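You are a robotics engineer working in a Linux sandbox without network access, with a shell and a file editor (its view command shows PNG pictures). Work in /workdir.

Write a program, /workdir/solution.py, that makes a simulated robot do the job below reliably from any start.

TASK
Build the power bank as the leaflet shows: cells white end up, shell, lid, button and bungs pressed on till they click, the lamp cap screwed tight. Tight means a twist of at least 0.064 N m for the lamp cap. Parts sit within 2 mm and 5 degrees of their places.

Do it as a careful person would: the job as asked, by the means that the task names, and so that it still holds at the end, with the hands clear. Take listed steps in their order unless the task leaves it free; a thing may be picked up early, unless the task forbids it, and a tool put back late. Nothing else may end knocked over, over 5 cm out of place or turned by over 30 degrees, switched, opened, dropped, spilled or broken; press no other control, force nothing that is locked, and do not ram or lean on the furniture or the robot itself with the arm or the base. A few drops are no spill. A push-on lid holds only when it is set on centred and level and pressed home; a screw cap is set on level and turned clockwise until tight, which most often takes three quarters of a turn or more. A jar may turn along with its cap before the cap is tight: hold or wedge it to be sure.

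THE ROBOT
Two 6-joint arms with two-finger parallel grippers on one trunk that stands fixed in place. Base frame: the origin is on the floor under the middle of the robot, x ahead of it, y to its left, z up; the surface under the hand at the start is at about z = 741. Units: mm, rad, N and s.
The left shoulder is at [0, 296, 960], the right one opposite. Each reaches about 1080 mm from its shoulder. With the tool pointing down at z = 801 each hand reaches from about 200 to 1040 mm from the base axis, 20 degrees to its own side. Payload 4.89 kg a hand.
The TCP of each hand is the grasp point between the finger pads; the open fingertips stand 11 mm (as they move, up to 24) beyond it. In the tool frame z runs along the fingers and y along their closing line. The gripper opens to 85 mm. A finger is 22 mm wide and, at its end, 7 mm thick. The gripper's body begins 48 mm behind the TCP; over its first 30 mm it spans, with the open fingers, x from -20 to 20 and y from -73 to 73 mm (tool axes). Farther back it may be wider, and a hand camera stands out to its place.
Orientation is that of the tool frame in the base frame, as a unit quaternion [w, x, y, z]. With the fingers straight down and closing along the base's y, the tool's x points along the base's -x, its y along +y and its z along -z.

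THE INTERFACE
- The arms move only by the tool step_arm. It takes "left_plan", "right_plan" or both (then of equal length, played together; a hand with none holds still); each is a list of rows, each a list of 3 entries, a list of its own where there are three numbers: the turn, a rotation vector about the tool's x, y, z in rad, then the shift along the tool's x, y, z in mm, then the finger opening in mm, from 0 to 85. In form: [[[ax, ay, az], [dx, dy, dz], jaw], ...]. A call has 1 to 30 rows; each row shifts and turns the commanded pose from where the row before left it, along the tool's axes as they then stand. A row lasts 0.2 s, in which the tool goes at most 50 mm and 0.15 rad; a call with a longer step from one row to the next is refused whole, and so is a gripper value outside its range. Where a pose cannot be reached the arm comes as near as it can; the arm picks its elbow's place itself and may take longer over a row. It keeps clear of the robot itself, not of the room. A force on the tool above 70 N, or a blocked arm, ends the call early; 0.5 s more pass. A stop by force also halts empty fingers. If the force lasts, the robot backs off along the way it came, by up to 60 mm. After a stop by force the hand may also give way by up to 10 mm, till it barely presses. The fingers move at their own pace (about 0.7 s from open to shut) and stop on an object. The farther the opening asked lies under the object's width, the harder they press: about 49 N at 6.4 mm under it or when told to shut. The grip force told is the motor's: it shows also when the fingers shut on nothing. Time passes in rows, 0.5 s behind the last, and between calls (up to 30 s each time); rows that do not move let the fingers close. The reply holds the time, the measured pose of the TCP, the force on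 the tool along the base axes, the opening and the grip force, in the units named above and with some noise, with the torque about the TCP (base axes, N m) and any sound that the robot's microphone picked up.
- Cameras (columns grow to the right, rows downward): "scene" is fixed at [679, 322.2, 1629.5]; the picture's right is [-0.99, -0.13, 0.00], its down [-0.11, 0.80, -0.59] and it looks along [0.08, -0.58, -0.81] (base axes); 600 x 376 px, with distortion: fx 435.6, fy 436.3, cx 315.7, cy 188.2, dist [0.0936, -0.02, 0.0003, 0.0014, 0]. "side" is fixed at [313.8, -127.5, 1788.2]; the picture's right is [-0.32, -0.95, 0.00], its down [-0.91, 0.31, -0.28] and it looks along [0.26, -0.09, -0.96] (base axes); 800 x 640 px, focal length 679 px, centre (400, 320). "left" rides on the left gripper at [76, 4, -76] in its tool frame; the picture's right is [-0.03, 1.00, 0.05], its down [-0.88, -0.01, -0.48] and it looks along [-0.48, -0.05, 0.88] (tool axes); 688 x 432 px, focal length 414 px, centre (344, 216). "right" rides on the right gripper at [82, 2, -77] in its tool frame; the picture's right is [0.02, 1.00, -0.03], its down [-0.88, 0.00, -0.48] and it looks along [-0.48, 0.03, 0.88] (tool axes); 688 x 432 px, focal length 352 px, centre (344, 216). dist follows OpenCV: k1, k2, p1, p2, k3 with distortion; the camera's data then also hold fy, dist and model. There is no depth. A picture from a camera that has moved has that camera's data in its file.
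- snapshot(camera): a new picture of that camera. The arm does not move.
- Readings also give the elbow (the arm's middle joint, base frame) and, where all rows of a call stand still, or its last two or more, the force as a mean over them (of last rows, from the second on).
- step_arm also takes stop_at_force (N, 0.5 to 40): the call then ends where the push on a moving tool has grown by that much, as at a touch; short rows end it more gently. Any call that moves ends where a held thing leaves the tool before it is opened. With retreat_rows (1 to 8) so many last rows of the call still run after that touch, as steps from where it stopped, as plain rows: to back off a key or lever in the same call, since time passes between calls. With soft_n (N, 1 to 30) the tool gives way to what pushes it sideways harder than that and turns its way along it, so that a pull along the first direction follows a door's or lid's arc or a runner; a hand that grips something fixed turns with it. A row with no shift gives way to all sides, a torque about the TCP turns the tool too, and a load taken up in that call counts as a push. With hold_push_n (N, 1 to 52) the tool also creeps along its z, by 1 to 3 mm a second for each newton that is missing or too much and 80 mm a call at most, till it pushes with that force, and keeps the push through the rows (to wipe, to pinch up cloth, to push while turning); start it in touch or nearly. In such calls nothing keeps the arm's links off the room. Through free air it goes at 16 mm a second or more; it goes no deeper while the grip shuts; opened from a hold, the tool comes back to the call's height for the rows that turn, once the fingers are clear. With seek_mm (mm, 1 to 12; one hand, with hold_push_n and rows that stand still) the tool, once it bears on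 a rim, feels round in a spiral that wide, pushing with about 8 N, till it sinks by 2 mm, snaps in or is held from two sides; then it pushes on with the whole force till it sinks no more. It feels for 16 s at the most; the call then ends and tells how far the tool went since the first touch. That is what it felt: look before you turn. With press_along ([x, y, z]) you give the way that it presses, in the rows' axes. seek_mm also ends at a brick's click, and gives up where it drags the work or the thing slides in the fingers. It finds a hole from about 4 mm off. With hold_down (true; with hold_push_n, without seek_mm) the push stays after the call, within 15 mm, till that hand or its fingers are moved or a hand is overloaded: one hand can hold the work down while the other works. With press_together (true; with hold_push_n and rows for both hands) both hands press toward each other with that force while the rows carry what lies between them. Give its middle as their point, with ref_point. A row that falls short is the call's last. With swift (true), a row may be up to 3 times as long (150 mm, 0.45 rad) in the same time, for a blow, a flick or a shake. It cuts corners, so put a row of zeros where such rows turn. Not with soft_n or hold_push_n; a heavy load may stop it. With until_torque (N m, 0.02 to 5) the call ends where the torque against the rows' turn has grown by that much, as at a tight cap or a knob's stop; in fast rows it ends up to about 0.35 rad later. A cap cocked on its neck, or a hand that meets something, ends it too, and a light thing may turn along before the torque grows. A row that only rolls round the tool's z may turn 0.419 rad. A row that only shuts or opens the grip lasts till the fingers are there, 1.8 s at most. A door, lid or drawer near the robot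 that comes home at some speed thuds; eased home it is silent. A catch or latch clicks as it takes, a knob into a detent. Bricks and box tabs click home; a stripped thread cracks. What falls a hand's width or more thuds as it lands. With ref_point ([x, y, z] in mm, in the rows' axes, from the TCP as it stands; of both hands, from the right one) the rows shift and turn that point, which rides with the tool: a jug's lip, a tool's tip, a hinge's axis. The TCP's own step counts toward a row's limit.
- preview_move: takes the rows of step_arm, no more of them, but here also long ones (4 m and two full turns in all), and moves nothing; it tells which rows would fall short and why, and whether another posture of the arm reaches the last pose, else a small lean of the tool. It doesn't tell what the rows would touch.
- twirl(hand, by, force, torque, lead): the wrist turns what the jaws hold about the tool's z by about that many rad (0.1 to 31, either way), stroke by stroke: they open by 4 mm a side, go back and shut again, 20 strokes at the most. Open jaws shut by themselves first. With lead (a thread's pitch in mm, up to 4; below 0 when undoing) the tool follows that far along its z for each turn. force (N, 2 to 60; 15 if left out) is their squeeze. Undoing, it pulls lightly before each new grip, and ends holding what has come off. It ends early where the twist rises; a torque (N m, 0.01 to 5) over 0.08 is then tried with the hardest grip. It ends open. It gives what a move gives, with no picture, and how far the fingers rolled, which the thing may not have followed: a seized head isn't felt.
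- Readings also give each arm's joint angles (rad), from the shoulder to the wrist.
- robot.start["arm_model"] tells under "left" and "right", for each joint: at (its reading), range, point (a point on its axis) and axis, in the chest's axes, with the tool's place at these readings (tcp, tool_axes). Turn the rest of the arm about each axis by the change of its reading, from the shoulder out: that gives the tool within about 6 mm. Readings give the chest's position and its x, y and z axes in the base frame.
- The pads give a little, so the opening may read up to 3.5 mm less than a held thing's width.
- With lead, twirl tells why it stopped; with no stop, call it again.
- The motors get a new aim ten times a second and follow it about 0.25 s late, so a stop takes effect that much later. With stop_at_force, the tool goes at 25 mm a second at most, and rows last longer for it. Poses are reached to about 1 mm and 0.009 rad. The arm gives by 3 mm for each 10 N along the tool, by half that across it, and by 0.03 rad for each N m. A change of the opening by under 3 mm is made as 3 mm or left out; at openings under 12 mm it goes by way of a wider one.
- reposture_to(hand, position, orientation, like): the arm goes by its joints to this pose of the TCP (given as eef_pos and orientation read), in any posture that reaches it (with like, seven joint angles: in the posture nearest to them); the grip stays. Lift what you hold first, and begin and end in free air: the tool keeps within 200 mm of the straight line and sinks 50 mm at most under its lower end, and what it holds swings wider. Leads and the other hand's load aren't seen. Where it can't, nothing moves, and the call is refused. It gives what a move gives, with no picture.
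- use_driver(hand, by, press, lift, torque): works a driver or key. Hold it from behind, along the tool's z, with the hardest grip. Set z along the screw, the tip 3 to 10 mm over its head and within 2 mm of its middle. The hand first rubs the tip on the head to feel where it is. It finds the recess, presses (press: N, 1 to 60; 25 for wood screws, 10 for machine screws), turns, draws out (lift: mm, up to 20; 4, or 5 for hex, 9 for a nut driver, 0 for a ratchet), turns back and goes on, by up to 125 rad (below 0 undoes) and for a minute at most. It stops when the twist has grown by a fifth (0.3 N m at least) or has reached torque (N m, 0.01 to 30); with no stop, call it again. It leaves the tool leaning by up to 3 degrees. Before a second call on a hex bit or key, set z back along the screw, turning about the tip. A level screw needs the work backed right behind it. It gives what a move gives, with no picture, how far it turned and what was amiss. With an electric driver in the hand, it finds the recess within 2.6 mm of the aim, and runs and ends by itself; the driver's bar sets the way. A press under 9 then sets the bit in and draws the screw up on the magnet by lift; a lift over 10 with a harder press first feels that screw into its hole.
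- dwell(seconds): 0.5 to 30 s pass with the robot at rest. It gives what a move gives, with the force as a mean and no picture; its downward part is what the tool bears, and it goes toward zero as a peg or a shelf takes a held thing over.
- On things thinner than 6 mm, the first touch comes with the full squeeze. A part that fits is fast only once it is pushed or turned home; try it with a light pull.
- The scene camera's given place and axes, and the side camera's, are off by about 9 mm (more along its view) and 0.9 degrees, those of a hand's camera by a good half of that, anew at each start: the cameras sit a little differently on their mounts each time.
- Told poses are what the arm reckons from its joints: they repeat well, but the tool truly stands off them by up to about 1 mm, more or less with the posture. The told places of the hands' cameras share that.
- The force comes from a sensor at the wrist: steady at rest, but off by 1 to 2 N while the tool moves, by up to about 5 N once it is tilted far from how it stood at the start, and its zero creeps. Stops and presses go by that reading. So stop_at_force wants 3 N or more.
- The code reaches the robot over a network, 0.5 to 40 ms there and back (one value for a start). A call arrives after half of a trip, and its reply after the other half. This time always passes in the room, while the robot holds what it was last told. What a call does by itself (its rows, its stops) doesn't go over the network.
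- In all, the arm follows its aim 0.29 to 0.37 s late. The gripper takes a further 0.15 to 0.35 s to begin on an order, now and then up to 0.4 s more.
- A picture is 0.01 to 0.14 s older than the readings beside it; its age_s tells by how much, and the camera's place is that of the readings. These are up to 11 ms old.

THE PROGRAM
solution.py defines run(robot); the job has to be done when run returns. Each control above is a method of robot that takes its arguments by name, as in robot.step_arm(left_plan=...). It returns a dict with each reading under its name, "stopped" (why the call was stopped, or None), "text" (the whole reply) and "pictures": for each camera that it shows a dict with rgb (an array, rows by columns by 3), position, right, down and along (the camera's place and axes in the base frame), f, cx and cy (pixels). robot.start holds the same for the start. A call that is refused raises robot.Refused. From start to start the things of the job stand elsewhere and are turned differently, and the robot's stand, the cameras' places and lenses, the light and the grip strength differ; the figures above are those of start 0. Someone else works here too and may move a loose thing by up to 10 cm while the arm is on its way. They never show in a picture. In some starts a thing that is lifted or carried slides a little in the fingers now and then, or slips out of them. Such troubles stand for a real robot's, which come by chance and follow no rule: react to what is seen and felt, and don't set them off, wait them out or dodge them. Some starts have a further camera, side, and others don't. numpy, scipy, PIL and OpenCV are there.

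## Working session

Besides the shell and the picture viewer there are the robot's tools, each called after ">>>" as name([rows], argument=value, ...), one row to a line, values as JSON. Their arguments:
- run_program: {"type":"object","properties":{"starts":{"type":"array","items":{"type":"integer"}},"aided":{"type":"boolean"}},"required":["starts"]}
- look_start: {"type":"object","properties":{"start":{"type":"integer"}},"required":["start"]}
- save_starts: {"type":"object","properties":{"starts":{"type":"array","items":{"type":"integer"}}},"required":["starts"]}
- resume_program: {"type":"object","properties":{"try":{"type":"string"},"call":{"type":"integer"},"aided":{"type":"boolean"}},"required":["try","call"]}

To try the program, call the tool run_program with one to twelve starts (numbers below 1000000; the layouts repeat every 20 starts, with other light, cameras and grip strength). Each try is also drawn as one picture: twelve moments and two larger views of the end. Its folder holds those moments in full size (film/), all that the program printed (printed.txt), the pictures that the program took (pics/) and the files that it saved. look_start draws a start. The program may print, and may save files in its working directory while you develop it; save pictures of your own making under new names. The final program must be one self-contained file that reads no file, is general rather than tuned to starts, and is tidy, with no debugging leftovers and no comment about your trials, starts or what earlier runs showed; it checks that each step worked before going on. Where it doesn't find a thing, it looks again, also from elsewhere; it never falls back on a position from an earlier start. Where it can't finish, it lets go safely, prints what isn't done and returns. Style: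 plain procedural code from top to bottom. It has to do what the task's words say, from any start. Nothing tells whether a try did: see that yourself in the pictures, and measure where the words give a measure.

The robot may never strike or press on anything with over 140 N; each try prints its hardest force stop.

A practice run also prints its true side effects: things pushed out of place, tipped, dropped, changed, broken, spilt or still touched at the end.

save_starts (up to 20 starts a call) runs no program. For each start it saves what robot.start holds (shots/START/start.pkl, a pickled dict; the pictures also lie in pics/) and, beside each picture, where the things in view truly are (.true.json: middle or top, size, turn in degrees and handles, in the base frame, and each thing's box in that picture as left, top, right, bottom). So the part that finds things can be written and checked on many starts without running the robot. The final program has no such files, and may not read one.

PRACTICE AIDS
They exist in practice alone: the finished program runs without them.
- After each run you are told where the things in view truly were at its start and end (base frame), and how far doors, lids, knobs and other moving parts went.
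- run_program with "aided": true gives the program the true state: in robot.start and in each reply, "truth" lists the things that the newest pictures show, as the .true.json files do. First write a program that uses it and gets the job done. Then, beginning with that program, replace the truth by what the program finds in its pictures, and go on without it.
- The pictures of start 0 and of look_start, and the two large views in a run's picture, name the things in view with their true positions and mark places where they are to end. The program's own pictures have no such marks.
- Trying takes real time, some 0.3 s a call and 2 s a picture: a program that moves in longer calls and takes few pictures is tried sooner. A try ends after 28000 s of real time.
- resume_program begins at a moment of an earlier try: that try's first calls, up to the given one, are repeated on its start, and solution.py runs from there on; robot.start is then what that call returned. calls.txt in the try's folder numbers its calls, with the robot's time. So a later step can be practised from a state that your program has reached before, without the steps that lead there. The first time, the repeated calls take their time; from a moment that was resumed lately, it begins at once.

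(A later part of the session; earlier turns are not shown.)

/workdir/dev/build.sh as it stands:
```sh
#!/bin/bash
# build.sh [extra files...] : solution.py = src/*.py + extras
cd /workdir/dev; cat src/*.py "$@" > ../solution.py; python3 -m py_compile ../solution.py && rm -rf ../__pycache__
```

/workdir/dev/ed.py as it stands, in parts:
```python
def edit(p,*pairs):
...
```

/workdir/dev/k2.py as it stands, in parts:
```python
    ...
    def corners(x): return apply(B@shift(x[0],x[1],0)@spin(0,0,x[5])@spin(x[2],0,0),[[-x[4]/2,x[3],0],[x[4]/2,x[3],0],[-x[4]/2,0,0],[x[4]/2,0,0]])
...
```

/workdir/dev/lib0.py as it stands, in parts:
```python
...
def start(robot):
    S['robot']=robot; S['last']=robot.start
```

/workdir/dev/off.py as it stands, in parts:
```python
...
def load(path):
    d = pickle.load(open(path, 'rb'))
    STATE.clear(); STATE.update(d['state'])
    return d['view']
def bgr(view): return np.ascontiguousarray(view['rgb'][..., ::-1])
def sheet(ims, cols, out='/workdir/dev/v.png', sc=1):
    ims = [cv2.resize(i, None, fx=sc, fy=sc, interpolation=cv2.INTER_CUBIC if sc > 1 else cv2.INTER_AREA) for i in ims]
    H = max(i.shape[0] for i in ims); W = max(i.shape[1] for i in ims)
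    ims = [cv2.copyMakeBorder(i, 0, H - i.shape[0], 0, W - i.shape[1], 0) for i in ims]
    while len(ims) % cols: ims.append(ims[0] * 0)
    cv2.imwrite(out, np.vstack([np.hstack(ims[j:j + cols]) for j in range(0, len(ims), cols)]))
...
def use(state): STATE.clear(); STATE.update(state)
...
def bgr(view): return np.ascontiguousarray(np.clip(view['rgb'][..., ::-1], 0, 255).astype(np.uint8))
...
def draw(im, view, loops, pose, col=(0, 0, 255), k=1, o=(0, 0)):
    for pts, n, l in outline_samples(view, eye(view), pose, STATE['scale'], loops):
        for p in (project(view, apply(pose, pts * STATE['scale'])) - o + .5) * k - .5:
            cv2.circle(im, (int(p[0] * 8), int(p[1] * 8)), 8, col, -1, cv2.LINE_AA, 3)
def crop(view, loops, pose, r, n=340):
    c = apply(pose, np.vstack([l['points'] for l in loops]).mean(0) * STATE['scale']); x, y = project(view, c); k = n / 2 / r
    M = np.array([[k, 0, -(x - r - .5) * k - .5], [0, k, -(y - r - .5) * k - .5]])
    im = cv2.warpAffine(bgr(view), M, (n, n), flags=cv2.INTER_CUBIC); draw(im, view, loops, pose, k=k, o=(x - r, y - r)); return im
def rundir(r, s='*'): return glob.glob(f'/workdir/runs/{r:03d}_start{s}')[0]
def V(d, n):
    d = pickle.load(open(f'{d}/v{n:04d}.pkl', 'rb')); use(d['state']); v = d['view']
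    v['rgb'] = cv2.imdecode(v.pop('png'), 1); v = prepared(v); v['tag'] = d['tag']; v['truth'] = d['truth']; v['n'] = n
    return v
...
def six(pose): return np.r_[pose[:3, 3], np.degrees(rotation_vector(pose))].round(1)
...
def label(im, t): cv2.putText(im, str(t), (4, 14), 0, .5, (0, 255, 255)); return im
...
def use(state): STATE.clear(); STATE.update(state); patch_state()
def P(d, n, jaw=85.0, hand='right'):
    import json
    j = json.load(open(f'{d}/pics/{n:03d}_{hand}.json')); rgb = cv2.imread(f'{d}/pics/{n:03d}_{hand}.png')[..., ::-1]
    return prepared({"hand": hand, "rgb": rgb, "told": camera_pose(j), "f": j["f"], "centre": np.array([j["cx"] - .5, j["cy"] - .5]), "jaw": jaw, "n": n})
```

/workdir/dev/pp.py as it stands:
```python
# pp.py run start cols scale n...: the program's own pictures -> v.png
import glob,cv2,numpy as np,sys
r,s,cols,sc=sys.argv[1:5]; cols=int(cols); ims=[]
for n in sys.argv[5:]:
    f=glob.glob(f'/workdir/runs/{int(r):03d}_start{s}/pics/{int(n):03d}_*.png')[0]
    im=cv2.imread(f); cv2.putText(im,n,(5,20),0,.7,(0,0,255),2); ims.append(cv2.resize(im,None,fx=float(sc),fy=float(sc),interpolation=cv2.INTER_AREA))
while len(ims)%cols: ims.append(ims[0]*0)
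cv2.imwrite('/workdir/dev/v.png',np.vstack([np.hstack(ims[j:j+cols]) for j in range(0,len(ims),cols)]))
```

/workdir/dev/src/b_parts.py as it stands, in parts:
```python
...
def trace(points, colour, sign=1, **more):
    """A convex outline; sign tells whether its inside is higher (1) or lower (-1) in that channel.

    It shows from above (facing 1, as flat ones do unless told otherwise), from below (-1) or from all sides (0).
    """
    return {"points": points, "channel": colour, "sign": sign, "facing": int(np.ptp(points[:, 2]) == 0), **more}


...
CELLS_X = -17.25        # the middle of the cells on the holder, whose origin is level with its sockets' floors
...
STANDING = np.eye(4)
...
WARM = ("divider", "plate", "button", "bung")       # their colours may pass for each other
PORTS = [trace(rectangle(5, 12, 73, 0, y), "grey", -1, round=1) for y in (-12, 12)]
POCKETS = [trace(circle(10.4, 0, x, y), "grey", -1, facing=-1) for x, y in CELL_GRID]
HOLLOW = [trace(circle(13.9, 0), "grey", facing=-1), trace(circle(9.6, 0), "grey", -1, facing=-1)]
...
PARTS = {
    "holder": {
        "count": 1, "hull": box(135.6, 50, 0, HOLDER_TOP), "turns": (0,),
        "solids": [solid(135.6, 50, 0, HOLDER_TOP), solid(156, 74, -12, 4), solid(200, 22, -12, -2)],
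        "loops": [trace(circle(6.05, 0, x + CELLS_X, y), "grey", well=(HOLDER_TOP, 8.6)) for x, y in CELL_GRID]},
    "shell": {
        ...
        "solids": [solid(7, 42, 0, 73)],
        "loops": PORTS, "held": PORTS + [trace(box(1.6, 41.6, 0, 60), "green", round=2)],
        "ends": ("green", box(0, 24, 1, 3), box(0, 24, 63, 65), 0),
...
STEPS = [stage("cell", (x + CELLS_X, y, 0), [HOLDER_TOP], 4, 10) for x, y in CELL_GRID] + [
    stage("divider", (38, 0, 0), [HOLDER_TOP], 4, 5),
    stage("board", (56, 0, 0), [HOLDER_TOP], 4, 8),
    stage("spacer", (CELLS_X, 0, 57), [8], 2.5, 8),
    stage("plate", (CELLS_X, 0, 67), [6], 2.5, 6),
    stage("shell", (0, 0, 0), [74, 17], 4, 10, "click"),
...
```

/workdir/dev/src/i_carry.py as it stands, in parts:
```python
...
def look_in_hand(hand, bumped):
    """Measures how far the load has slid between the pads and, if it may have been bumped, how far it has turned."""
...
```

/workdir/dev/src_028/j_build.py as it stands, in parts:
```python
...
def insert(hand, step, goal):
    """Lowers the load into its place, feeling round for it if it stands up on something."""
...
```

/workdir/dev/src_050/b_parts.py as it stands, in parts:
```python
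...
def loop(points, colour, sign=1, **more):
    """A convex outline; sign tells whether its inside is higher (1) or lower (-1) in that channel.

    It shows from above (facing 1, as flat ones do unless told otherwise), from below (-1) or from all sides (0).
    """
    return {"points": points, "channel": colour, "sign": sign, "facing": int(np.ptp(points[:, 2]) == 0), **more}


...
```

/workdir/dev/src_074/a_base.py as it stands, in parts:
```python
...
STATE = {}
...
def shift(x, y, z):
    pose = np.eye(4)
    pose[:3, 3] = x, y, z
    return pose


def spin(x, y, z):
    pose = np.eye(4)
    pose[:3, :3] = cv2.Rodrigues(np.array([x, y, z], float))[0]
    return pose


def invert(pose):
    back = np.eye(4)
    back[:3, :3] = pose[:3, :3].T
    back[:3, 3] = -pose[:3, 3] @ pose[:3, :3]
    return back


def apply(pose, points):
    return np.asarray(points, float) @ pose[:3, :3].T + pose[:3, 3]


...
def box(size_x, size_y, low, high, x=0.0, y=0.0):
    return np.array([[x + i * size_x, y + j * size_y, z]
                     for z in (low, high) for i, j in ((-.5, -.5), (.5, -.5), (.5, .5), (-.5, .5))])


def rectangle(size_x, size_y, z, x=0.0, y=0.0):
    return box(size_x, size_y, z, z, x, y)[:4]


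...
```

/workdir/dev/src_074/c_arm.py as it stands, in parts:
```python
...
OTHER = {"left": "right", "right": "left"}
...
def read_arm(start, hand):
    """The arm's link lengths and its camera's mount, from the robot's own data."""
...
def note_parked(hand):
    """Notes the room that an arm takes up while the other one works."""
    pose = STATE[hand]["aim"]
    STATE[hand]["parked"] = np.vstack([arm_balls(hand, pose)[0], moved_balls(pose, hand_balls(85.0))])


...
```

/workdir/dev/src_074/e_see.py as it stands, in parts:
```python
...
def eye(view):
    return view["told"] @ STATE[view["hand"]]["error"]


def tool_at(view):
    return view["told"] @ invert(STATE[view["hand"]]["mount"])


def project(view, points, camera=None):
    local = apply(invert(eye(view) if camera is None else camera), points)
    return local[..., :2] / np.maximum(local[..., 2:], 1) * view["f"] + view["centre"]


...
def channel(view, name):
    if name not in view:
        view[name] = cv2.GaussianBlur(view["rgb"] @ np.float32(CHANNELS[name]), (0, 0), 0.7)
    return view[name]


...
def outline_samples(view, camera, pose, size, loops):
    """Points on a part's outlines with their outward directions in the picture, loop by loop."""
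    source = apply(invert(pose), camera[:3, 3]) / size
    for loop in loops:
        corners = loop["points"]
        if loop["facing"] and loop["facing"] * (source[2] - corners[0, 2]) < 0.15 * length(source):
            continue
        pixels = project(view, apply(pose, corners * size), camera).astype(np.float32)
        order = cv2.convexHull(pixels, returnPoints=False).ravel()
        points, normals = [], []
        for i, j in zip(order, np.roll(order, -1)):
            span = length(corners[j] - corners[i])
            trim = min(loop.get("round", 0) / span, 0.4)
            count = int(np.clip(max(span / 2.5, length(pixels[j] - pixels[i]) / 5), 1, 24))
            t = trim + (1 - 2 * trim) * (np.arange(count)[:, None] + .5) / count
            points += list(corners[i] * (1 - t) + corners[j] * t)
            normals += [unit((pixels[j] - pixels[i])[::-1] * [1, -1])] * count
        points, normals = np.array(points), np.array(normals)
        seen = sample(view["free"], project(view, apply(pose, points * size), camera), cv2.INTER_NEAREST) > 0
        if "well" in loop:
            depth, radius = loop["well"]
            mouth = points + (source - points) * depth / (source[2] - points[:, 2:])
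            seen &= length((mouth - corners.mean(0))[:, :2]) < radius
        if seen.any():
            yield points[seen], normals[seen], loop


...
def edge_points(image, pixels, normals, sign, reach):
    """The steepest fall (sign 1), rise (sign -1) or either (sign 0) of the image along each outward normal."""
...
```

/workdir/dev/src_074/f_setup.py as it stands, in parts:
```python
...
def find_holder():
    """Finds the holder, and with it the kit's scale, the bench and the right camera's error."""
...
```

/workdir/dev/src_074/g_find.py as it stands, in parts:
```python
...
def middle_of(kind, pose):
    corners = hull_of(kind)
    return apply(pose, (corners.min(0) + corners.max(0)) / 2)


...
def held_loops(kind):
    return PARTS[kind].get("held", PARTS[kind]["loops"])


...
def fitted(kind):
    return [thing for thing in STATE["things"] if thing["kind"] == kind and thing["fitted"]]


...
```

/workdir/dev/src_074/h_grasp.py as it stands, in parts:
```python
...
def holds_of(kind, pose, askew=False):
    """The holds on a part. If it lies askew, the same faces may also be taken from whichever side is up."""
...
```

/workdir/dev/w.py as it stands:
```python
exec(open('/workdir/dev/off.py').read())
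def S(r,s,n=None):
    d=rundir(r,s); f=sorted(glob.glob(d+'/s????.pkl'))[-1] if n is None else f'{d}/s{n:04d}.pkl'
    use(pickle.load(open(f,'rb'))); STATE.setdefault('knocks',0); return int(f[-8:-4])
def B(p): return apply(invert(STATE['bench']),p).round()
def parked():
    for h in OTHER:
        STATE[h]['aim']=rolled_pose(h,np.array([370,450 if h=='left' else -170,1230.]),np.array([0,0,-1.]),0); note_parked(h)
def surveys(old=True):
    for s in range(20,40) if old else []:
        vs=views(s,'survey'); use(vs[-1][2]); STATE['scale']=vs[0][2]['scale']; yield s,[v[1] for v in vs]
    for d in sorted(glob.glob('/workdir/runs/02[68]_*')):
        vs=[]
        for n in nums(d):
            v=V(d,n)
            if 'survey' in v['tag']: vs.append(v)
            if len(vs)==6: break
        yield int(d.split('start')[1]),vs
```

View /workdir/dev/v.png

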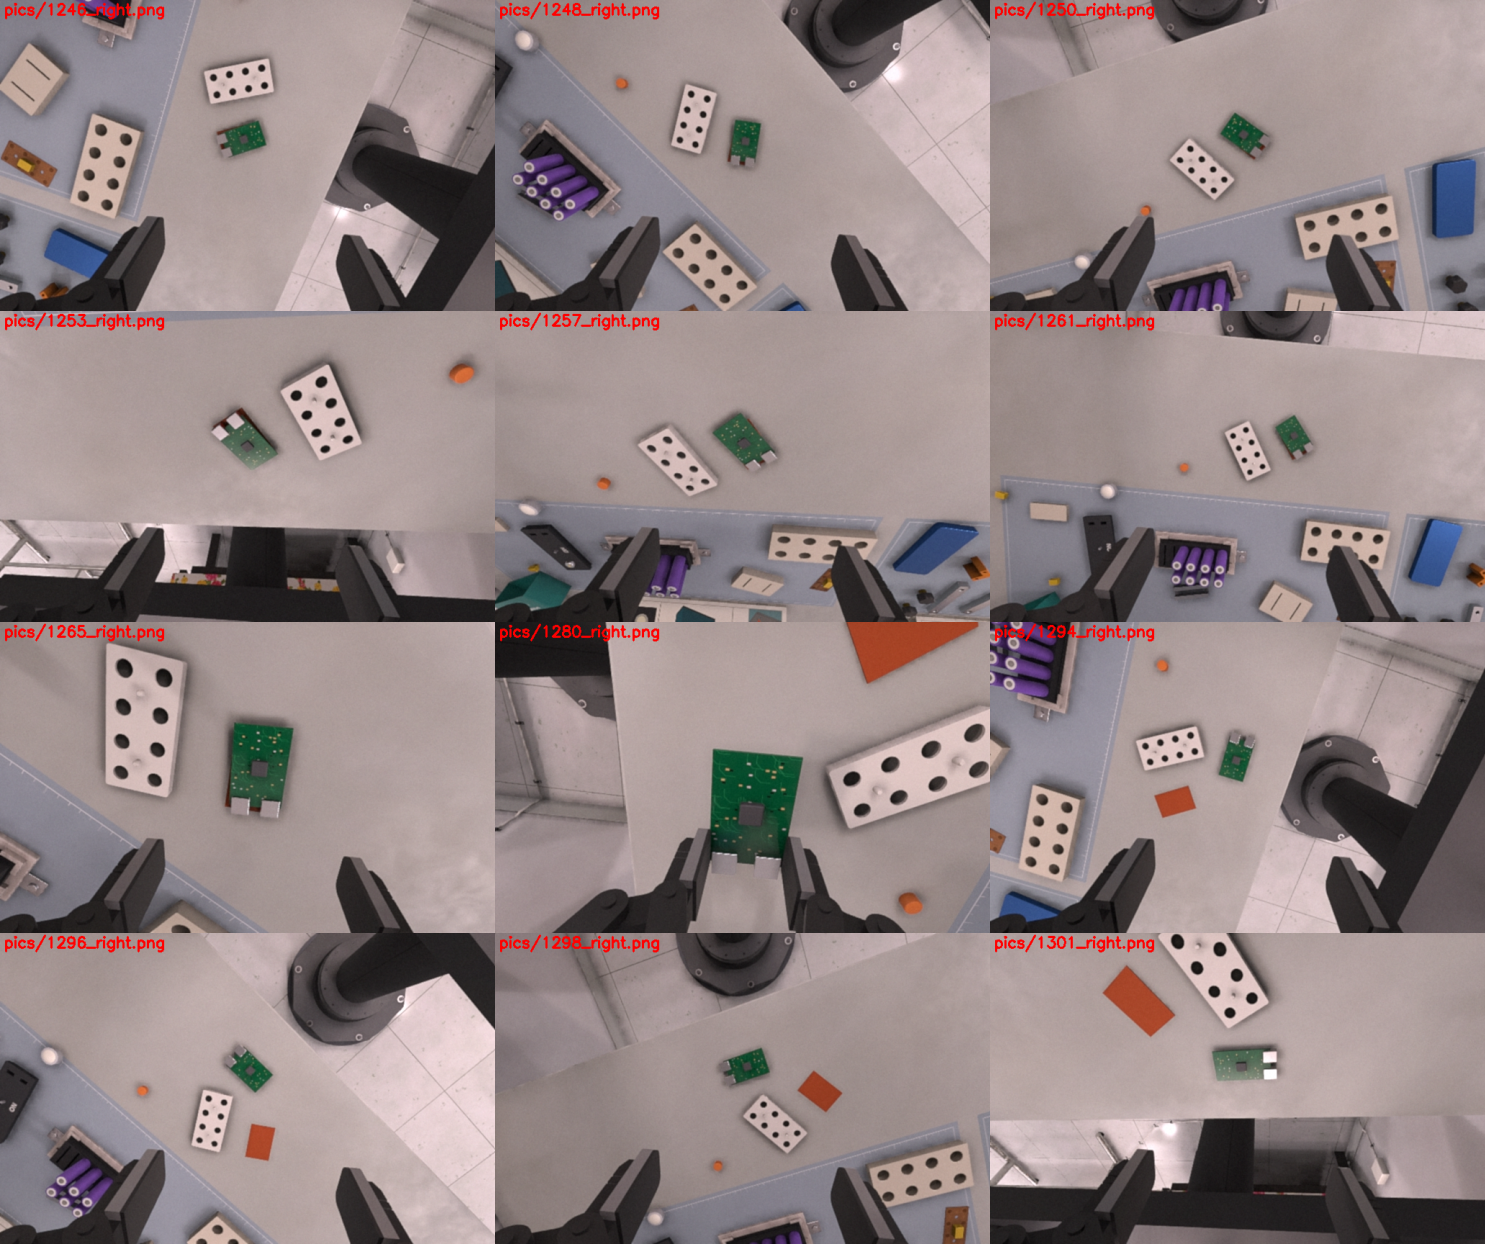

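```bash
cd /workdir/runs/074_start248; ls pics/3??_*.png | tr '\n' ' ' | sed 's#pics/##g; s#_right.png##g'; N=$(ls pics/3??_*.png | sed 's#pics/##; s#_.*##' | awk '$1>=343' | tr '\n' ' '); echo; echo $N; set -- $N; python3 ../../dev/pp.py 74 248 3 .75 $2 $3 $4 $5 $6 $7 $8 $9 ${10}
```

```text
301 304 306 317 321 335 337 339 342 352 356 363 376 378 380 383 389 393 
352 356 363 376 378 380 383 389 393
```

```bash
cd /workdir/runs/074_start248; N=$(ls pics/[34]??_*.png | sed 's#pics/##; s#_.*##' | awk '$1>=389' | head -15| tr '\n' ' '); echo $N; set -- $N; python3 ../../dev/pp.py 74 248 3 .75 $1 $2 $3 $4 $5 $8 $9 ${10} ${15}
```

```text
389 393 404 406 408 410 412 415 418 420 422 424 426 433 444
```

View /workdir/dev/v.png

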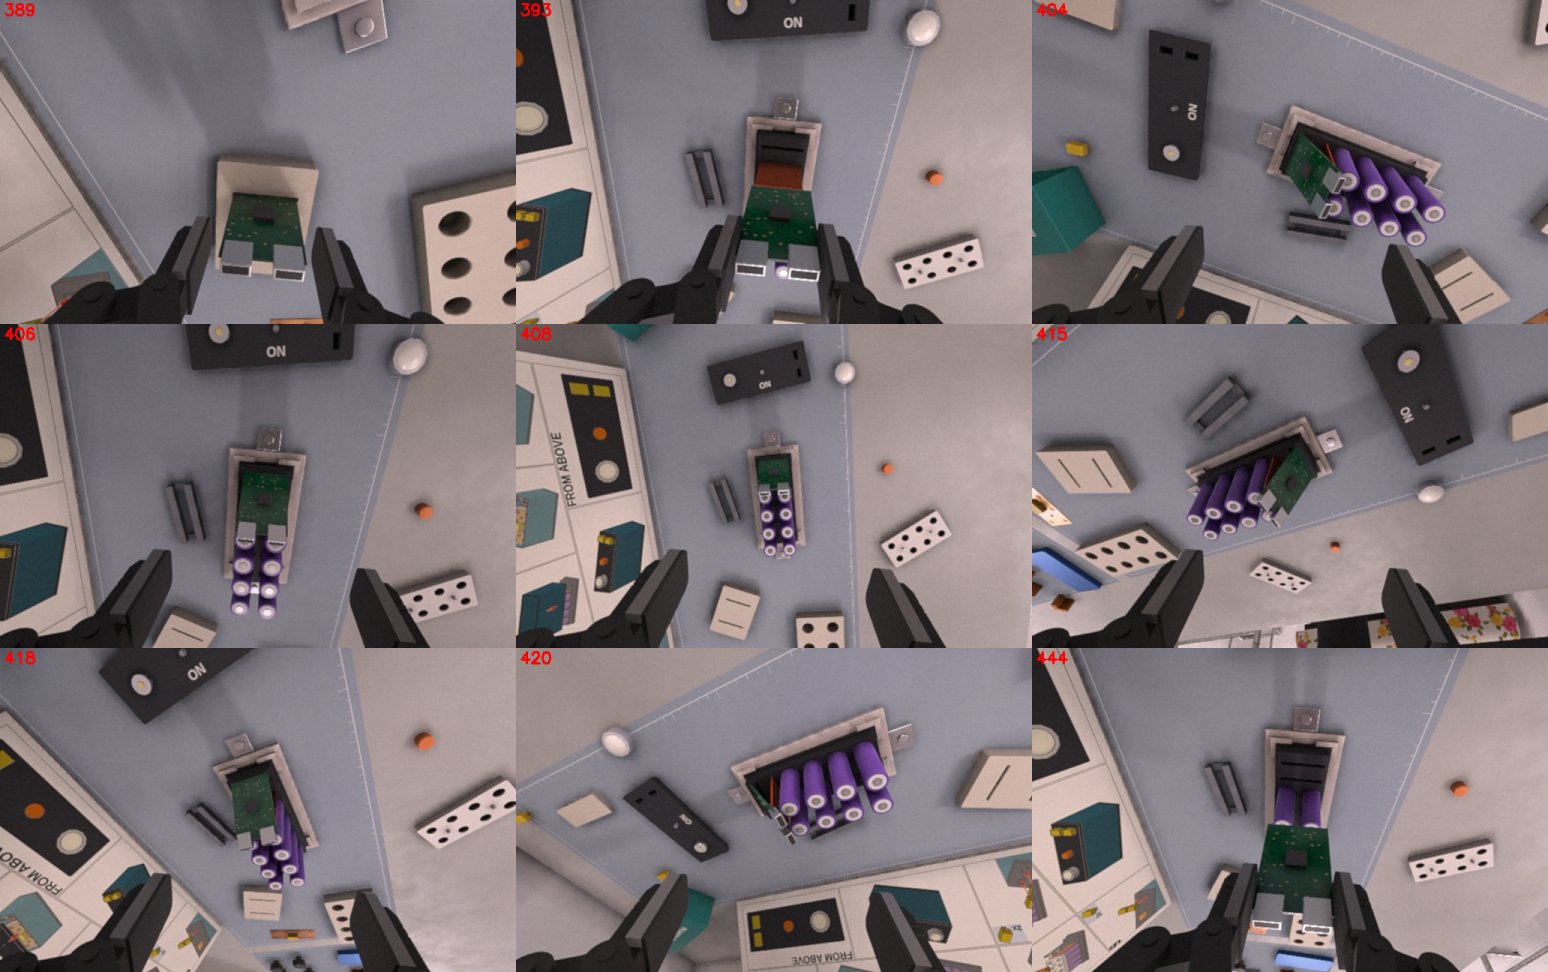

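```bash
cd /workdir/dev; sed -n 345,362p ../runs/074_start248/calls.txt | tr '\n' ';'; python3 - <<'E'
exec(open('/workdir/dev/w.py').read())
import json
d=rundir(74,248)
for n in (0,383,389,393,406,426,433,444):
    j=json.load(open(f'{d}/pics/{n:03d}_right.json')); print(n,j['position'],j['along'])
print(j.keys())
E
cat > t12.py <<'E'

STEPS[:] = STEPS[:10]
E
./build.sh hook.py t12.py
```

```text
345 589.9 s snapshot;346 591.3 s step_arm;347 592.9 s step_arm;348 597.0 s step_arm;349 597.0 s snapshot;350 600.7 s step_arm;351 601.6 s step_arm;352 602.4 s step_arm;353 603.2 s step_arm;354 604.0 s step_arm;355 607.5 s step_arm;356 608.7 s step_arm;357 610.6 s step_arm;358 614.2 s step_arm;359 614.2 s snapshot;360 617.9 s step_arm;361 617.9 s snapshot;362 620.2 s step_arm;0 [551.7, -429.2, 1149.6] [0.3868, -0.0189, -0.922]
383 [805.7, -67.0, 944.8] [0.1656, 0.3519, -0.9213]
389 [807.2, -66.7, 883.6] [0.1657, 0.3516, -0.9213]
393 [764.7, -288.0, 983.9] [0.0098, 0.3906, -0.9205]
406 [763.9, -284.0, 975.0] [0.0137, 0.3568, -0.9341]
426 [761.9, -234.1, 977.6] [0.026, 0.1506, -0.9882]
433 [764.8, -314.3, 963.7] [0.0108, 0.6135, -0.7896]
444 [764.7, -321.1, 962.4] [0.0149, 0.6411, -0.7673]
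dict_keys(['position', 'right', 'down', 'along', 'f', 'cx', 'cy', 'age_s'])
```

>>> save_starts(starts=[248])

```text
shots/248: start.pkl, pics/000_scene.true.json, pics/000_right.true.json, pics/000_left.true.json, pics/000_side.true.json
```

```bash
cd /workdir/dev; cat >> w.py <<'E'
def recal(r,s):
    """state after find_holder, from a final-build run's pictures (needs save_starts)"""
    global look_at,take_turn
    st=pickle.load(open(f'/workdir/shots/{s}/start.pkl','rb')); d=rundir(r,s)
    STATE.clear(); STATE.update(reply=st,table=741.,scale=1.,things=[],astray={},stands=[],snags=[],sounds=[],knocks=0,surveys=0)
    for h in OTHER: STATE[h]=read_arm(st,h); note_parked(h)
    ns=iter(sorted(int(os.path.basename(f).split('_')[0]) for f in glob.glob(d+'/pics/*_right.png'))[1:])
    look_at=lambda *a,**k: P(d,next(ns)); take_turn=lambda h:None
    find_holder(); return d
E
cat > g25.py <<'E'
exec(open('/workdir/dev/w.py').read())
d=recal(74,248); print(STATE['scale'],STATE['table'])
h='right'; v=P(d,393,39.0); STATE['reply']['right_opening']=39.0; STATE[h]['aim']=tool_at(v)
hold=holds_of('board',STANDING)[0]; g=invert(hold['grip'])
STATE[h]['load']=L=dict(kind='board',hold=hold,grip=g,taken=g,down=0.,askew=False)
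snap=lambda h:v
look_in_hand(h,False); im=bgr(v)
for gg,c in ((g,(0,255,0)),(L['grip'],(0,0,255))): draw(im,v,held_loops('board'),tool_at(v)@gg,c)
sheet([im[200:420,240:460]],1,sc=3)
E
python3 g25.py
```

```text
0.9379562055355051 739.3856160903796
  in hand 0.53 0.75 [-0.   0.  -0.   1.4] 
```

View /workdir/dev/v.png

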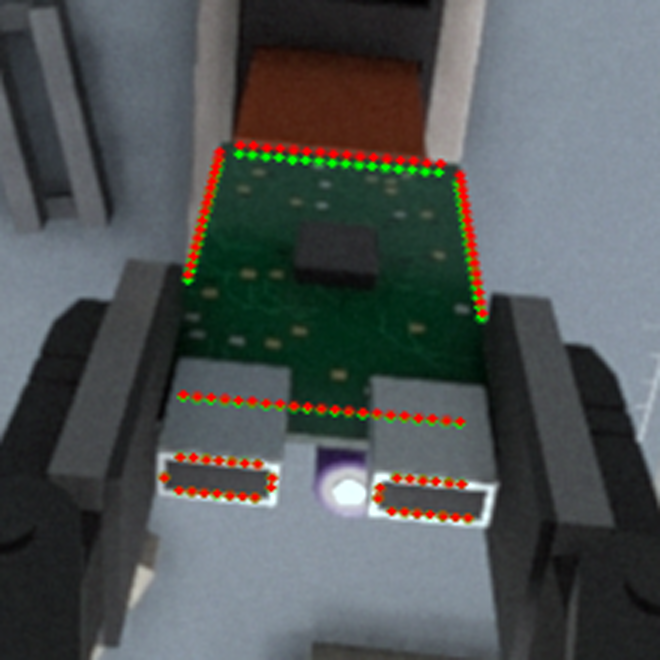

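```bash
cd /workdir/dev; cat > g25.py <<'E'
exec(open('/workdir/dev/w.py').read())
d=recal(74,248)
h='right'; v=P(d,393,39.0); STATE['reply']['right_opening']=39.0; STATE[h]['aim']=tool_at(v)
hold=holds_of('board',STANDING)[0]; snap=lambda h:v; ims=[]
_fit=fit
def fit(vs,loops,pose,axes,spread,*a):
    r=_fit(vs,loops,pose,axes,spread,*a); print('     ',round(r[1],2),six(invert(axes)@r[0]@invert(g)@axes)[[0,2,4]],end=''); return r
for dx in (-1.2,-.8,-.4,0,.4,.8,1.2):
    g=shift(dx,0,0)@invert(hold['grip'])
    STATE[h]['load']=L=dict(kind='board',hold=hold,grip=g,taken=g,down=0.,askew=False)
    print(dx,end=''); look_in_hand(h,False); im=bgr(v)
    draw(im,v,held_loops('board'),tool_at(v)@L['grip'],(0,0,255)); ims.append(label(im[200:420,260:440].copy(),dx))
sheet(ims,4,sc=2)
E
python3 g25.py
```

```text
-1.2      0.65 [0.  1.1 1.9]      0.65 [0.  1.1 1.9]      0.76 [-1.5  2.3  2.7]  in hand 0.65 0.76 [ 0.  -0.1  1.1  1.9] 
-0.8      0.61 [0.  0.7 1.8]      0.62 [0.  0.7 1.8]      0.76 [-2.   2.3  2.8]  in hand 0.61 0.76 [ 0.  -0.   0.7  1.8] 
-0.4      0.6 [-0.   0.3  1.6]      0.58 [0.  0.4 1.6]      0.76 [-2.4  2.3  2.8]  in hand 0.6 0.76 [-0.   0.   0.3  1.6] 
0      0.53 [-0.  -0.   1.4]      0.6 [-0.2  8.1 -2. ]      0.75 [-2.7  2.2  2.7]  in hand 0.53 0.75 [-0.   0.  -0.   1.4] 
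0.4      0.47 [ 0.  -0.4  1.2]      0.62 [-0.2  7.6 -2.2]      0.63 [ 0.8  6.6 -2.5]  in hand 0.62 0.63 [-0.2  0.   7.6 -2.2] 
0.8      0.48 [-0.  -0.7  1.1]      0.63 [-0.1  7.2 -2.3]      0.64 [ 0.2  6.8 -2.5]  in hand 0.63 0.64 [-0.1  0.   7.2 -2.3] 
1.2      0.42 [-0.  -1.1  0.9]      0.64 [-0.1  6.7 -2.5]      0.64 [ 0.   6.6 -2.5]  in hand 0.64 0.64 [-0.1  0.   6.7 -2.5] 
```

View /workdir/dev/v.png

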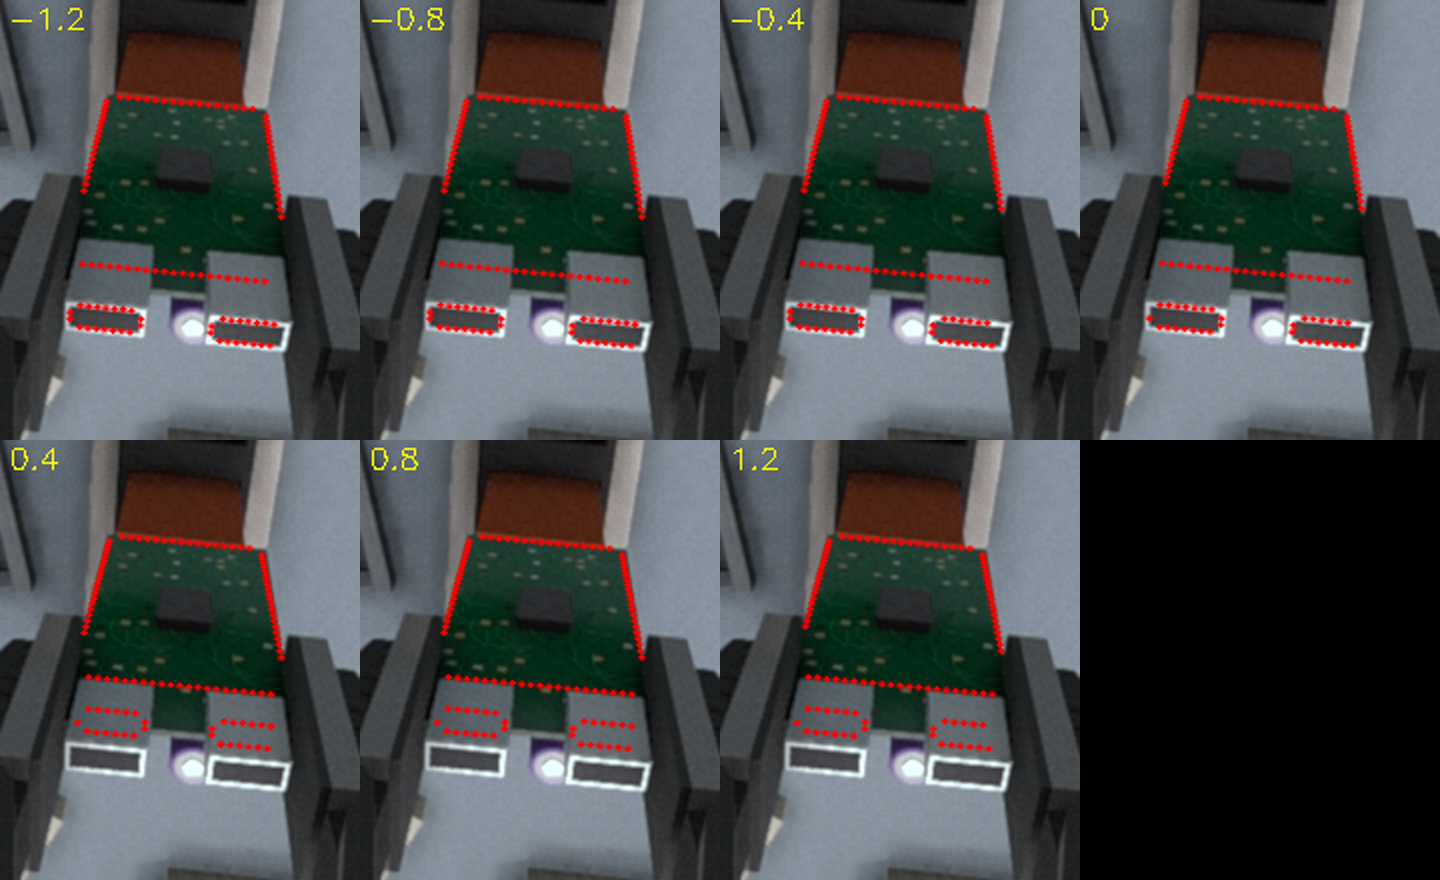

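```bash
cd /workdir/dev; cat > /tmp/e1.py <<'E'
import sys; sys.path.insert(0,'/workdir/dev')
from ed import edit
edit('b_parts.py', '''    It shows from above (facing 1, as flat ones do unless told otherwise), from below (-1) or from all sides (0).
    """
    return {"points": points, "channel": colour, "sign": sign, "facing": int(np.ptp(points[:, 2]) == 0), **more}
''','''    It shows from above (facing 1, as flat ones do unless told otherwise), from below (-1) or from all sides (0);
    axis tells which way counts as up for that. Only what lies lower than upto is used.
    """
    return {"points": points, "channel": colour, "sign": sign, "facing": int(np.ptp(points[:, 2]) == 0),
            "axis": 2, "upto": np.inf, **more}
''','''POCKETS = [''','''BOARD_EDGES = [trace(box(1.6, 41.6, 0, 66), "green", round=2, upto=56)] + [
    trace(body, "green", -1, round=1, facing=side, axis=0, upto=62) for side in (-1, 1)
    for body in (box(2, 12, 27, 39, 1.8 * side), *[box(2.7, 14, 60, 73, 2.15 * side, y) for y in (-12, 12)])]
POCKETS = [''','''PORTS + [trace(box(1.6, 41.6, 0, 60), "green", round=2)],''','''PORTS + BOARD_EDGES,''')
edit('e_see.py','''(source[2] - corners[0, 2])''','''(source - corners[0])[loop["axis"]]''','''        if "well" in loop:''','''        seen &= points[:, 2] < loop["upto"]
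        if "well" in loop:''')
E
python3 /tmp/e1.py; cat > g26.py <<'E'
exec(open('/workdir/dev/w.py').read())
out=[]
for d in sorted(glob.glob('/workdir/runs/0[4-7]*_start*')):
    for f in sorted(glob.glob(d+'/v????.pkl')):
        x=pickle.load(open(f,'rb')); L=x['state'][x['view']['hand']]['load']
        if 'look_in_hand' in x['tag'] and L and L['kind']=='board' and x['truth']: out.append((d,int(f[-8:-4]),L['askew'],L['hold']['tilt']))
pickle.dump(out,open('boards.pkl','wb')); print(len(out),[(d[-12:],n,t) for d,n,a,t in out if a])
ims=[]
pick=[o for o in out if not o[2]][::12][:6]+[o for o in out if o[2]][::4][:4]
for d,n,a,t in pick:
    v=V(d,n); h=v['hand']; snap=lambda h:v; look_in_hand(h,False)
    ims.append(crop(v,held_loops('board'),tool_at(v)@STATE[h]['load']['grip'],125,310))
sheet(ims,5)
E
python3 g26.py
```

```text
131 [('042_start104', 418, 1.0), ('042_start104', 425, 1.0), ('042_start104', 462, 1.0), ('042_start104', 532, 1.0), ('042_start104', 577, 1.0), ('042_start104', 585, 1.0), ('042_start104', 627, 1.0), ('042_start104', 689, 1.0), ('042_start104', 737, 1.0), ('042_start104', 746, 1.0), ('042_start104', 783, 1.0), ('042_start104', 841, 1.0), ('042_start104', 881, 1.0), ('042_start104', 887, 1.0), ('042_start104', 923, 1.0), ('042_start104', 998, 1.0), ('042_start104', 1036, 1.0), ('042_start104', 1042, 1.0), ('042_start104', 1073, 1.0), ('042_start104', 1133, 1.0), ('043_start104', 412, 0), ('043_start104', 450, 1.0), ('049_start187', 369, 0.5), ('049_start187', 445, -0.2), ('049_start187', 485, 1.0), ('049_start187', 497, 1.0), ('049_start187', 546, 1.0), ('060_start224', 346, 0.25), ('060_start224', 383, 1.0), ('060_start224', 395, 1.0), ('060_start224', 438, 1.0), ('063_start230', 530, 0), ('063_start230', 564, 0), ('063_start230', 597, 0),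 ('063_start230', 638, 0), ('063_start230', 682, 0), ('063_start230', 758, 0), ('063_start230', 793, 0), ('063_start230', 826, 0), ('063_start230', 873, 0), ('063_start230', 914, 0), ('063_start230', 956, 0), ('063_start230', 994, 0), ('063_start230', 1032, 0), ('063_start230', 1087, 0), ('066_start230', 569, 0), ('066_start230', 637, 1.0), ('067_start240', 544, 0), ('067_start240', 587, 1.0), ('067_start243', 604, 0), ('067_start243', 640, 1.0), ('067_start243', 645, 1.0), ('067_start243', 684, 1.0), ('067_start243', 752, 1.0), ('067_start243', 795, 1.0), ('067_start243', 807, 1.0), ('067_start243', 848, 1.0), ('067_start243', 916, 1.0), ('067_start243', 960, 1.0), ('067_start243', 972, 1.0), ('067_start243', 1018, 1.0), ('067_start246', 355, 0), ('067_start246', 393, 1.0)]
  in hand 0.62 0.74 [ 0.  -0.2  0.3  2.2] 
  in hand 0.49 0.6 [-0.   0.   0.3  1.7] 
  in hand 0.68 0.68 [-0.   0.1  1.8 -1.7] 
  in hand 0.7 0.7 [ 0.  -0.2  0.   1.6] 
  in hand 0.62 0.62 [0.  0.2 0.  1.5] 
  in hand 0.64 0.68 [-0.   0.3  0.4  1.8] 
  in hand 0.61 0.6 [ 1.4 -0.8 -0.1 -1.3] 
  in hand 0.66 0.68 [ 3.  -0.  -0.4 -3. ] 
  in hand 0.67 0.68 [ 2.9 -0.  -1.7 -3.4] 
  in hand 0.73 0.64 [ 2.6 -0.  -1.2 -3.2] 
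```

View /workdir/dev/v.png

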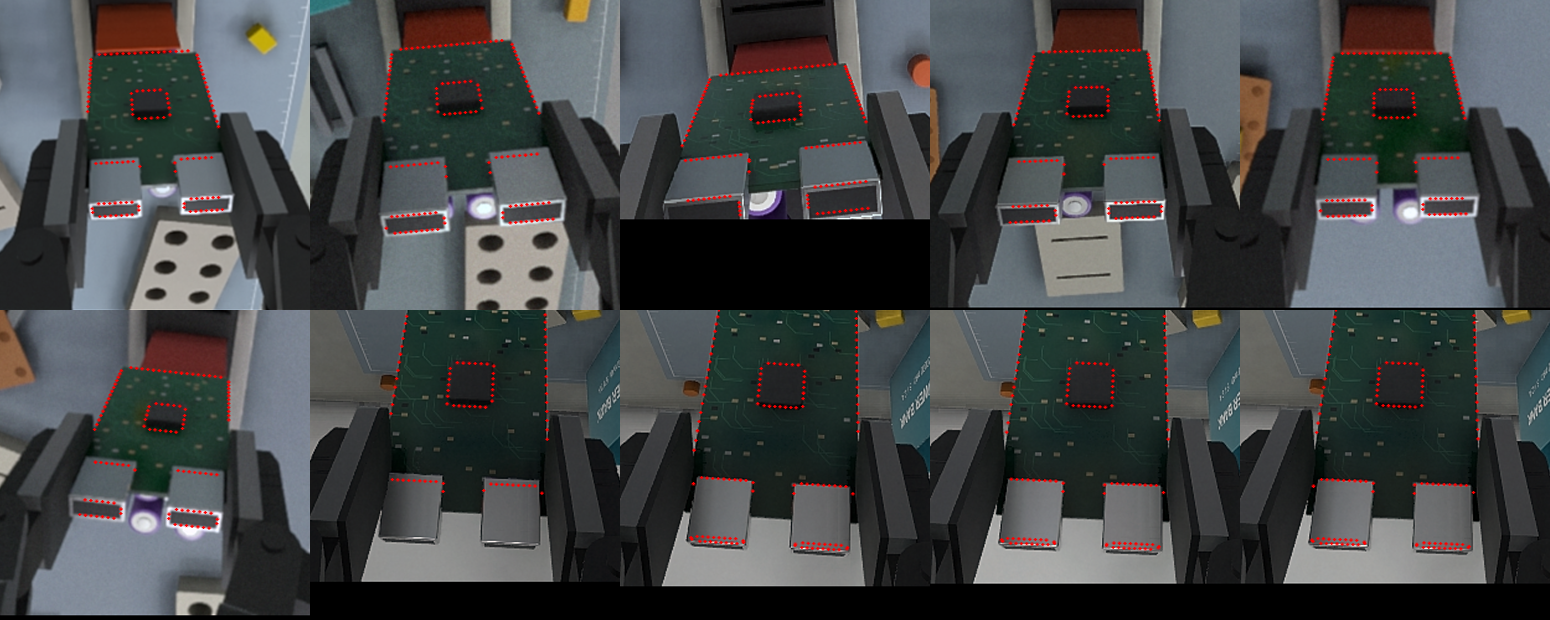

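```bash
cd /workdir/dev; cat > g27.py <<'E'
exec(open('/workdir/dev/w.py').read())
out=pickle.load(open('boards.pkl','rb'))
pick=[o for o in out if not o[2]][::3]+[o for o in out if o[2]][::3]
note=lambda *a:None
def model(p):
    w,pl,pt,ph,c0,c1,cw,ct,ox,oy,py=p
    return [trace(rectangle(ox,oy,ph,0,y),'grey',-1,round=1) for y in (-py,py)]+[trace(box(1.6,w,0,66),'green',round=2,upto=56)]+[trace(b,'green',-1,round=1,facing=s,axis=0,upto=pl+.1) for s in (-1,1) for b in (box(ct,cw,c0,c1,(.8+ct/2)*s),*[box(pt,14,pl,ph,(.8+pt/2)*s,y) for y in (-py,py)])]
p=np.array([41.6,59,2.7,73,27,39,12,2,5,12,12.]); p0=p.copy()
PARTS['board']['held']=model(p)
data=[]
for d,n,a,t in pick:
    v=V(d,n); h=v['hand']; snap=lambda h:v; look_in_hand(h,False)
    data.append([{**v,'told':STATE[h]['mount']},dict(STATE),STATE[h]['load']['grip']])
top=shift(0,0,73)
for it in range(3):
    M=[]; sh=[]
    for e in data:
        v,st,g=e; use(st); L=model(p)
        g,s,_,_=fit([v],L,g,g@top,[2,1,3,.02,.05,.03],(3,2)); e[2]=g; sh.append(s); m=[]
        for pts,nor,l in outline_samples(v,eye(v),g,STATE['scale'],L):
            i=[k for k,x in enumerate(L) if x is l][0]; lo,hi=l['points'].min(0),l['points'].max(0)
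            ed,good=edge_points(channel(v,l['channel']),project(v,apply(g,pts*STATE['scale'])),nor,l['sign'],4 if it==0 else 2.5)
            m.append((i,((pts-lo)/np.maximum(hi-lo,1e-9))[good],ed[good],nor[good]))
        M.append((v,eye(v),STATE['scale'],g,m))
    def res(x):
        L=model(x[:11]); bb=[(l['points'].min(0),np.ptp(l['points'],axis=0)) for l in L]; r=[(x[:11]-p0)*np.array([3,1,3,30,1,1,1,3,3,1,1])]
        for k,(v,cam,s,g,m) in enumerate(M):
            y=x[11+6*k:17+6*k]; G=g@top@shift(*y[:3])@spin(*y[3:]/50)@invert(top); r.append(y*.5)
            for i,u,ed,nor in m: r.append(((project(v,apply(G,(bb[i][0]+u*bb[i][1])*s),cam)-ed)*nor).sum(1))
        return np.concatenate(r)
    p=least_squares(res,np.r_[p,np.zeros(6*len(M))],loss='soft_l1',f_scale=.6,max_nfev=8).x[:11]
    print(np.mean(sh),np.median(sh),p)
E
timeout 550 python3 g27.py
```

```text
0.7132714362086277 0.729 [41.52 58.59  2.93 73.5  26.69 38.25 11.91  3.08  4.71 11.92 12.02]
0.8647450238425517 0.9163492063492064 [41.43 57.9   2.73 73.02 26.09 37.8  11.91  2.9   4.66 11.89 12.01]
0.8664478015948727 0.908820572960295 [41.44 57.78  2.66 73.   26.02 37.75 11.93  2.88  4.67 11.91 12.03]
```

```bash
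cd /workdir/dev; cat > /tmp/e1.py <<'E'
import sys; sys.path.insert(0,'/workdir/dev')
from ed import edit
edit('b_parts.py', 'rectangle(5, 12, 73, 0, y)','rectangle(4.8, 12, 73, 0, y)','box(1.6, 41.6, 0, 66), "green", round=2','box(1.6, 41.5, 0, 66), "green", round=2','upto=62','upto=58.1','box(2, 12, 27, 39, 1.8 * side)','box(3, 12, 26, 38, 2.3 * side)','14, 60, 73,','14, 58, 73,')
E
python3 /tmp/e1.py; cat > g28.py <<'E'
exec(open('/workdir/dev/w.py').read())
out=pickle.load(open('boards.pkl','rb'))
last=[0]
def note(*a): last[0]=a
new=PARTS['board']['held']; old=PORTS+[trace(box(1.6,41.6,0,60),'green',round=2)]
E={0:[],1:[]}
for d,n,a,t in [o for o in out if not o[2]]+[o for o in out if o[2] and o[3]==1][::3]:
    row=f'{d[-12:]} {n} {t}'
    for k,m in enumerate((old,new)):
        PARTS['board']['held']=m
        v=V(d,n); h=v['hand']; snap=lambda h:v; L=STATE[h]['load']; g=L['grip']; look_in_hand(h,False)
        tt=[x for x in v['truth'] if x['name']=='charging board'][0]
        cells=np.mean([x['centre'] for x in v['truth'] if x['name']=='purple cell'],0)-middle_of('cell',fitted('holder')[0]['pose']@shift(CELLS_X*STATE['scale'],0,0))
        p=invert(STATE[h]['reckoning'])@tool_at(v)@L['grip']; e=(middle_of('board',p)-tt['centre'])@STATE['bench'][:3,:3]
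        row+=f' | {last[0][1]:.2f} {last[0][3][2:]} e{e.round(1)}'; E[k].append((a,*e,last[0][1],*last[0][3][2:]))
    zs=[]
    for dx in (-1,1):
        L['grip']=L['taken']=shift(dx,0,0)@g; look_in_hand(h,False); zs.append(last[0][3][2])
    if a or abs(E[0][-1][5]-E[1][-1][5])>1.5 or max(zs)>3 or E[1][-1][4]<.55: print(row,zs[0],zs[1])
for k in E:
    e=np.array(E[k],float)
    for a in (0,1): x=e[e[:,0]==a][:,1:]; print(k,a,x.mean(0),x.std(0))
E
timeout 550 python3 g28.py; python3 g25.py
```

```text
049_start180 400 0 | 0.80 [3.3 1.4] e[-0.2  0.5  1.1] | 0.98 [3.3 1.5] e[-0.2  0.5  1. ] 4.4 2.2
042_start104 418 1.0 | 0.71 [ 0.5 -0.1] e[-1.1  0.2  2.2] | 0.76 [-0.1 -0.5] e[-1.5  0.2  2.2] -0.2 0.2
042_start104 532 1.0 | 0.69 [1.2 0.6] e[-1.1 -0.4  2. ] | 0.93 [ 0.5 -0.2] e[-0.9 -0.4  2.2] -0.4 1.5
042_start104 627 1.0 | 0.72 [0.7 2.3] e[-1.9 -0.9  2.7] | 0.85 [0.3 1.6] e[-2.1 -0.9  2.6] 0.1 0.5
042_start104 746 1.0 | 0.72 [0.2 0.4] e[-1.7 -0.7  2.4] | 0.80 [-0.4 -0.5] e[-2.1 -0.7  2.3] -0.6 -0.2
042_start104 881 1.0 | 0.72 [-0.2  0.7] e[-1.4 -0.4  2. ] | 0.73 [-0.6  0.2] e[-1.6 -0.4  2. ] -0.8 -0.4
042_start104 998 1.0 | 0.72 [2.2 3.8] e[-1.4  0.   2.2] | 0.92 [1.4 2.9] e[-1.2  0.   2.4] 0.5 2.4
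042_start104 1073 1.0 | 0.71 [0.7 2.6] e[-1.4 -0.5  2.1] | 0.89 [0.2 1.7] e[-1.7 -0.5  1.9] -0.0 0.4
049_start187 485 1.0 | 0.55 [4.  1.5] e[-2.9  0.5 -2.3] | 0.73 [1.1 1.2] e[-0.5  0.2 -0.6] 0.3 0.4
060_start224 383 1.0 | 0.39 [4.7 1.9] e[-3.7 -0.3 -1.8] | 0.49 [4.4 2.4] e[-3.3 -0.3 -1.4] 4.3 4.9
066_start230 637 1.0 | 0.61 [ 3.1 -0.4] e[-1.7 -0.   0.6] | 0.64 [ 2.4 -1. ] e[-1.1  0.   0.8] 2.2 2.6
067_start243 645 1.0 | 0.44 [-0.1  1.7] e[-3.5 -0.9 -2.3] | 0.60 [0.7 3.9] e[-3.8 -0.8 -1.7] 0.4 1.1
067_start243 795 1.0 | 0.51 [ 2.1 -0.6] e[-3.2 -0.5 -2.4] | 0.59 [2.8 1.8] e[-3.5 -0.3 -1.6] 2.6 3.0
067_start243 916 1.0 | 0.71 [-2.9 -2.8] e[-0.7 -3.5 -1.7] | 0.49 [0.3 2.3] e[-0.7 -1.4 -1.8] 0.0 1.1
067_start243 1018 1.0 | 0.53 [0.  0.1] e[-3.9 -0.3 -2.3] | 0.61 [-0.3  1.9] e[-3.4 -0.3 -1.2] -0.5 0.1
0 0 [-0.04 -0.03 -0.27  0.74  0.2   0.49] [0.6  0.45 0.82 0.06 0.45 1.79]
0 1 [-2.09 -0.55  0.25  0.62  1.16  0.84] [1.04 0.9  2.11 0.11 1.88 1.58]
1 0 [-0.06 -0.04 -0.27  0.92  0.21  0.49] [0.6  0.45 0.83 0.06 0.45 1.77]
1 1 [-1.96 -0.4   0.57  0.72  0.91  1.26] [1.08 0.43 1.78 0.14 1.37 1.4 ]
-1.2      0.84 [-0.   1.1  2. ]      0.84 [-0.   1.1  2. ]      0.91 [-0.3  1.4  2.2]  in hand 0.84 0.91 [-0.  -0.   1.1  2. ] 
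-0.8      0.78 [-0.   0.7  1.8]      0.78 [-0.   0.7  1.8]      0.89 [-0.8  1.4  2.2]  in hand 0.78 0.89 [-0.   0.   0.7  1.8] 
-0.4      0.74 [0.  0.4 1.6]      0.74 [0.  0.4 1.6]      0.86 [-1.3  1.5  2.2]  in hand 0.74 0.86 [0.  0.  0.4 1.6] 
0      0.76 [ 0.  -0.   1.5]      0.76 [ 0.  -0.   1.5]      0.86 [-1.7  1.6  2.3]  in hand 0.76 0.86 [ 0.   0.  -0.   1.5] 
0.4      0.74 [ 0.  -0.4  1.3]      0.75 [ 0.  -0.4  1.3]      0.89 [-2.2  1.6  2.3]  in hand 0.74 0.89 [0.  0.  0.  1.3] 
0.8      0.72 [ 0.  -0.8  1.1]      0.72 [-0.  -0.8  1.1]      0.88 [-2.5  1.5  2.3]  in hand 0.72 0.88 [ 0.  -0.  -0.   1.1] 
1.2      0.7 [ 0.  -1.2  0.9]      0.72 [ 0.  -1.2  0.9]      0.88 [-2.9  1.6  2.3]  in hand 0.7 0.88 [ 0.  -0.   0.   0.9] 
```

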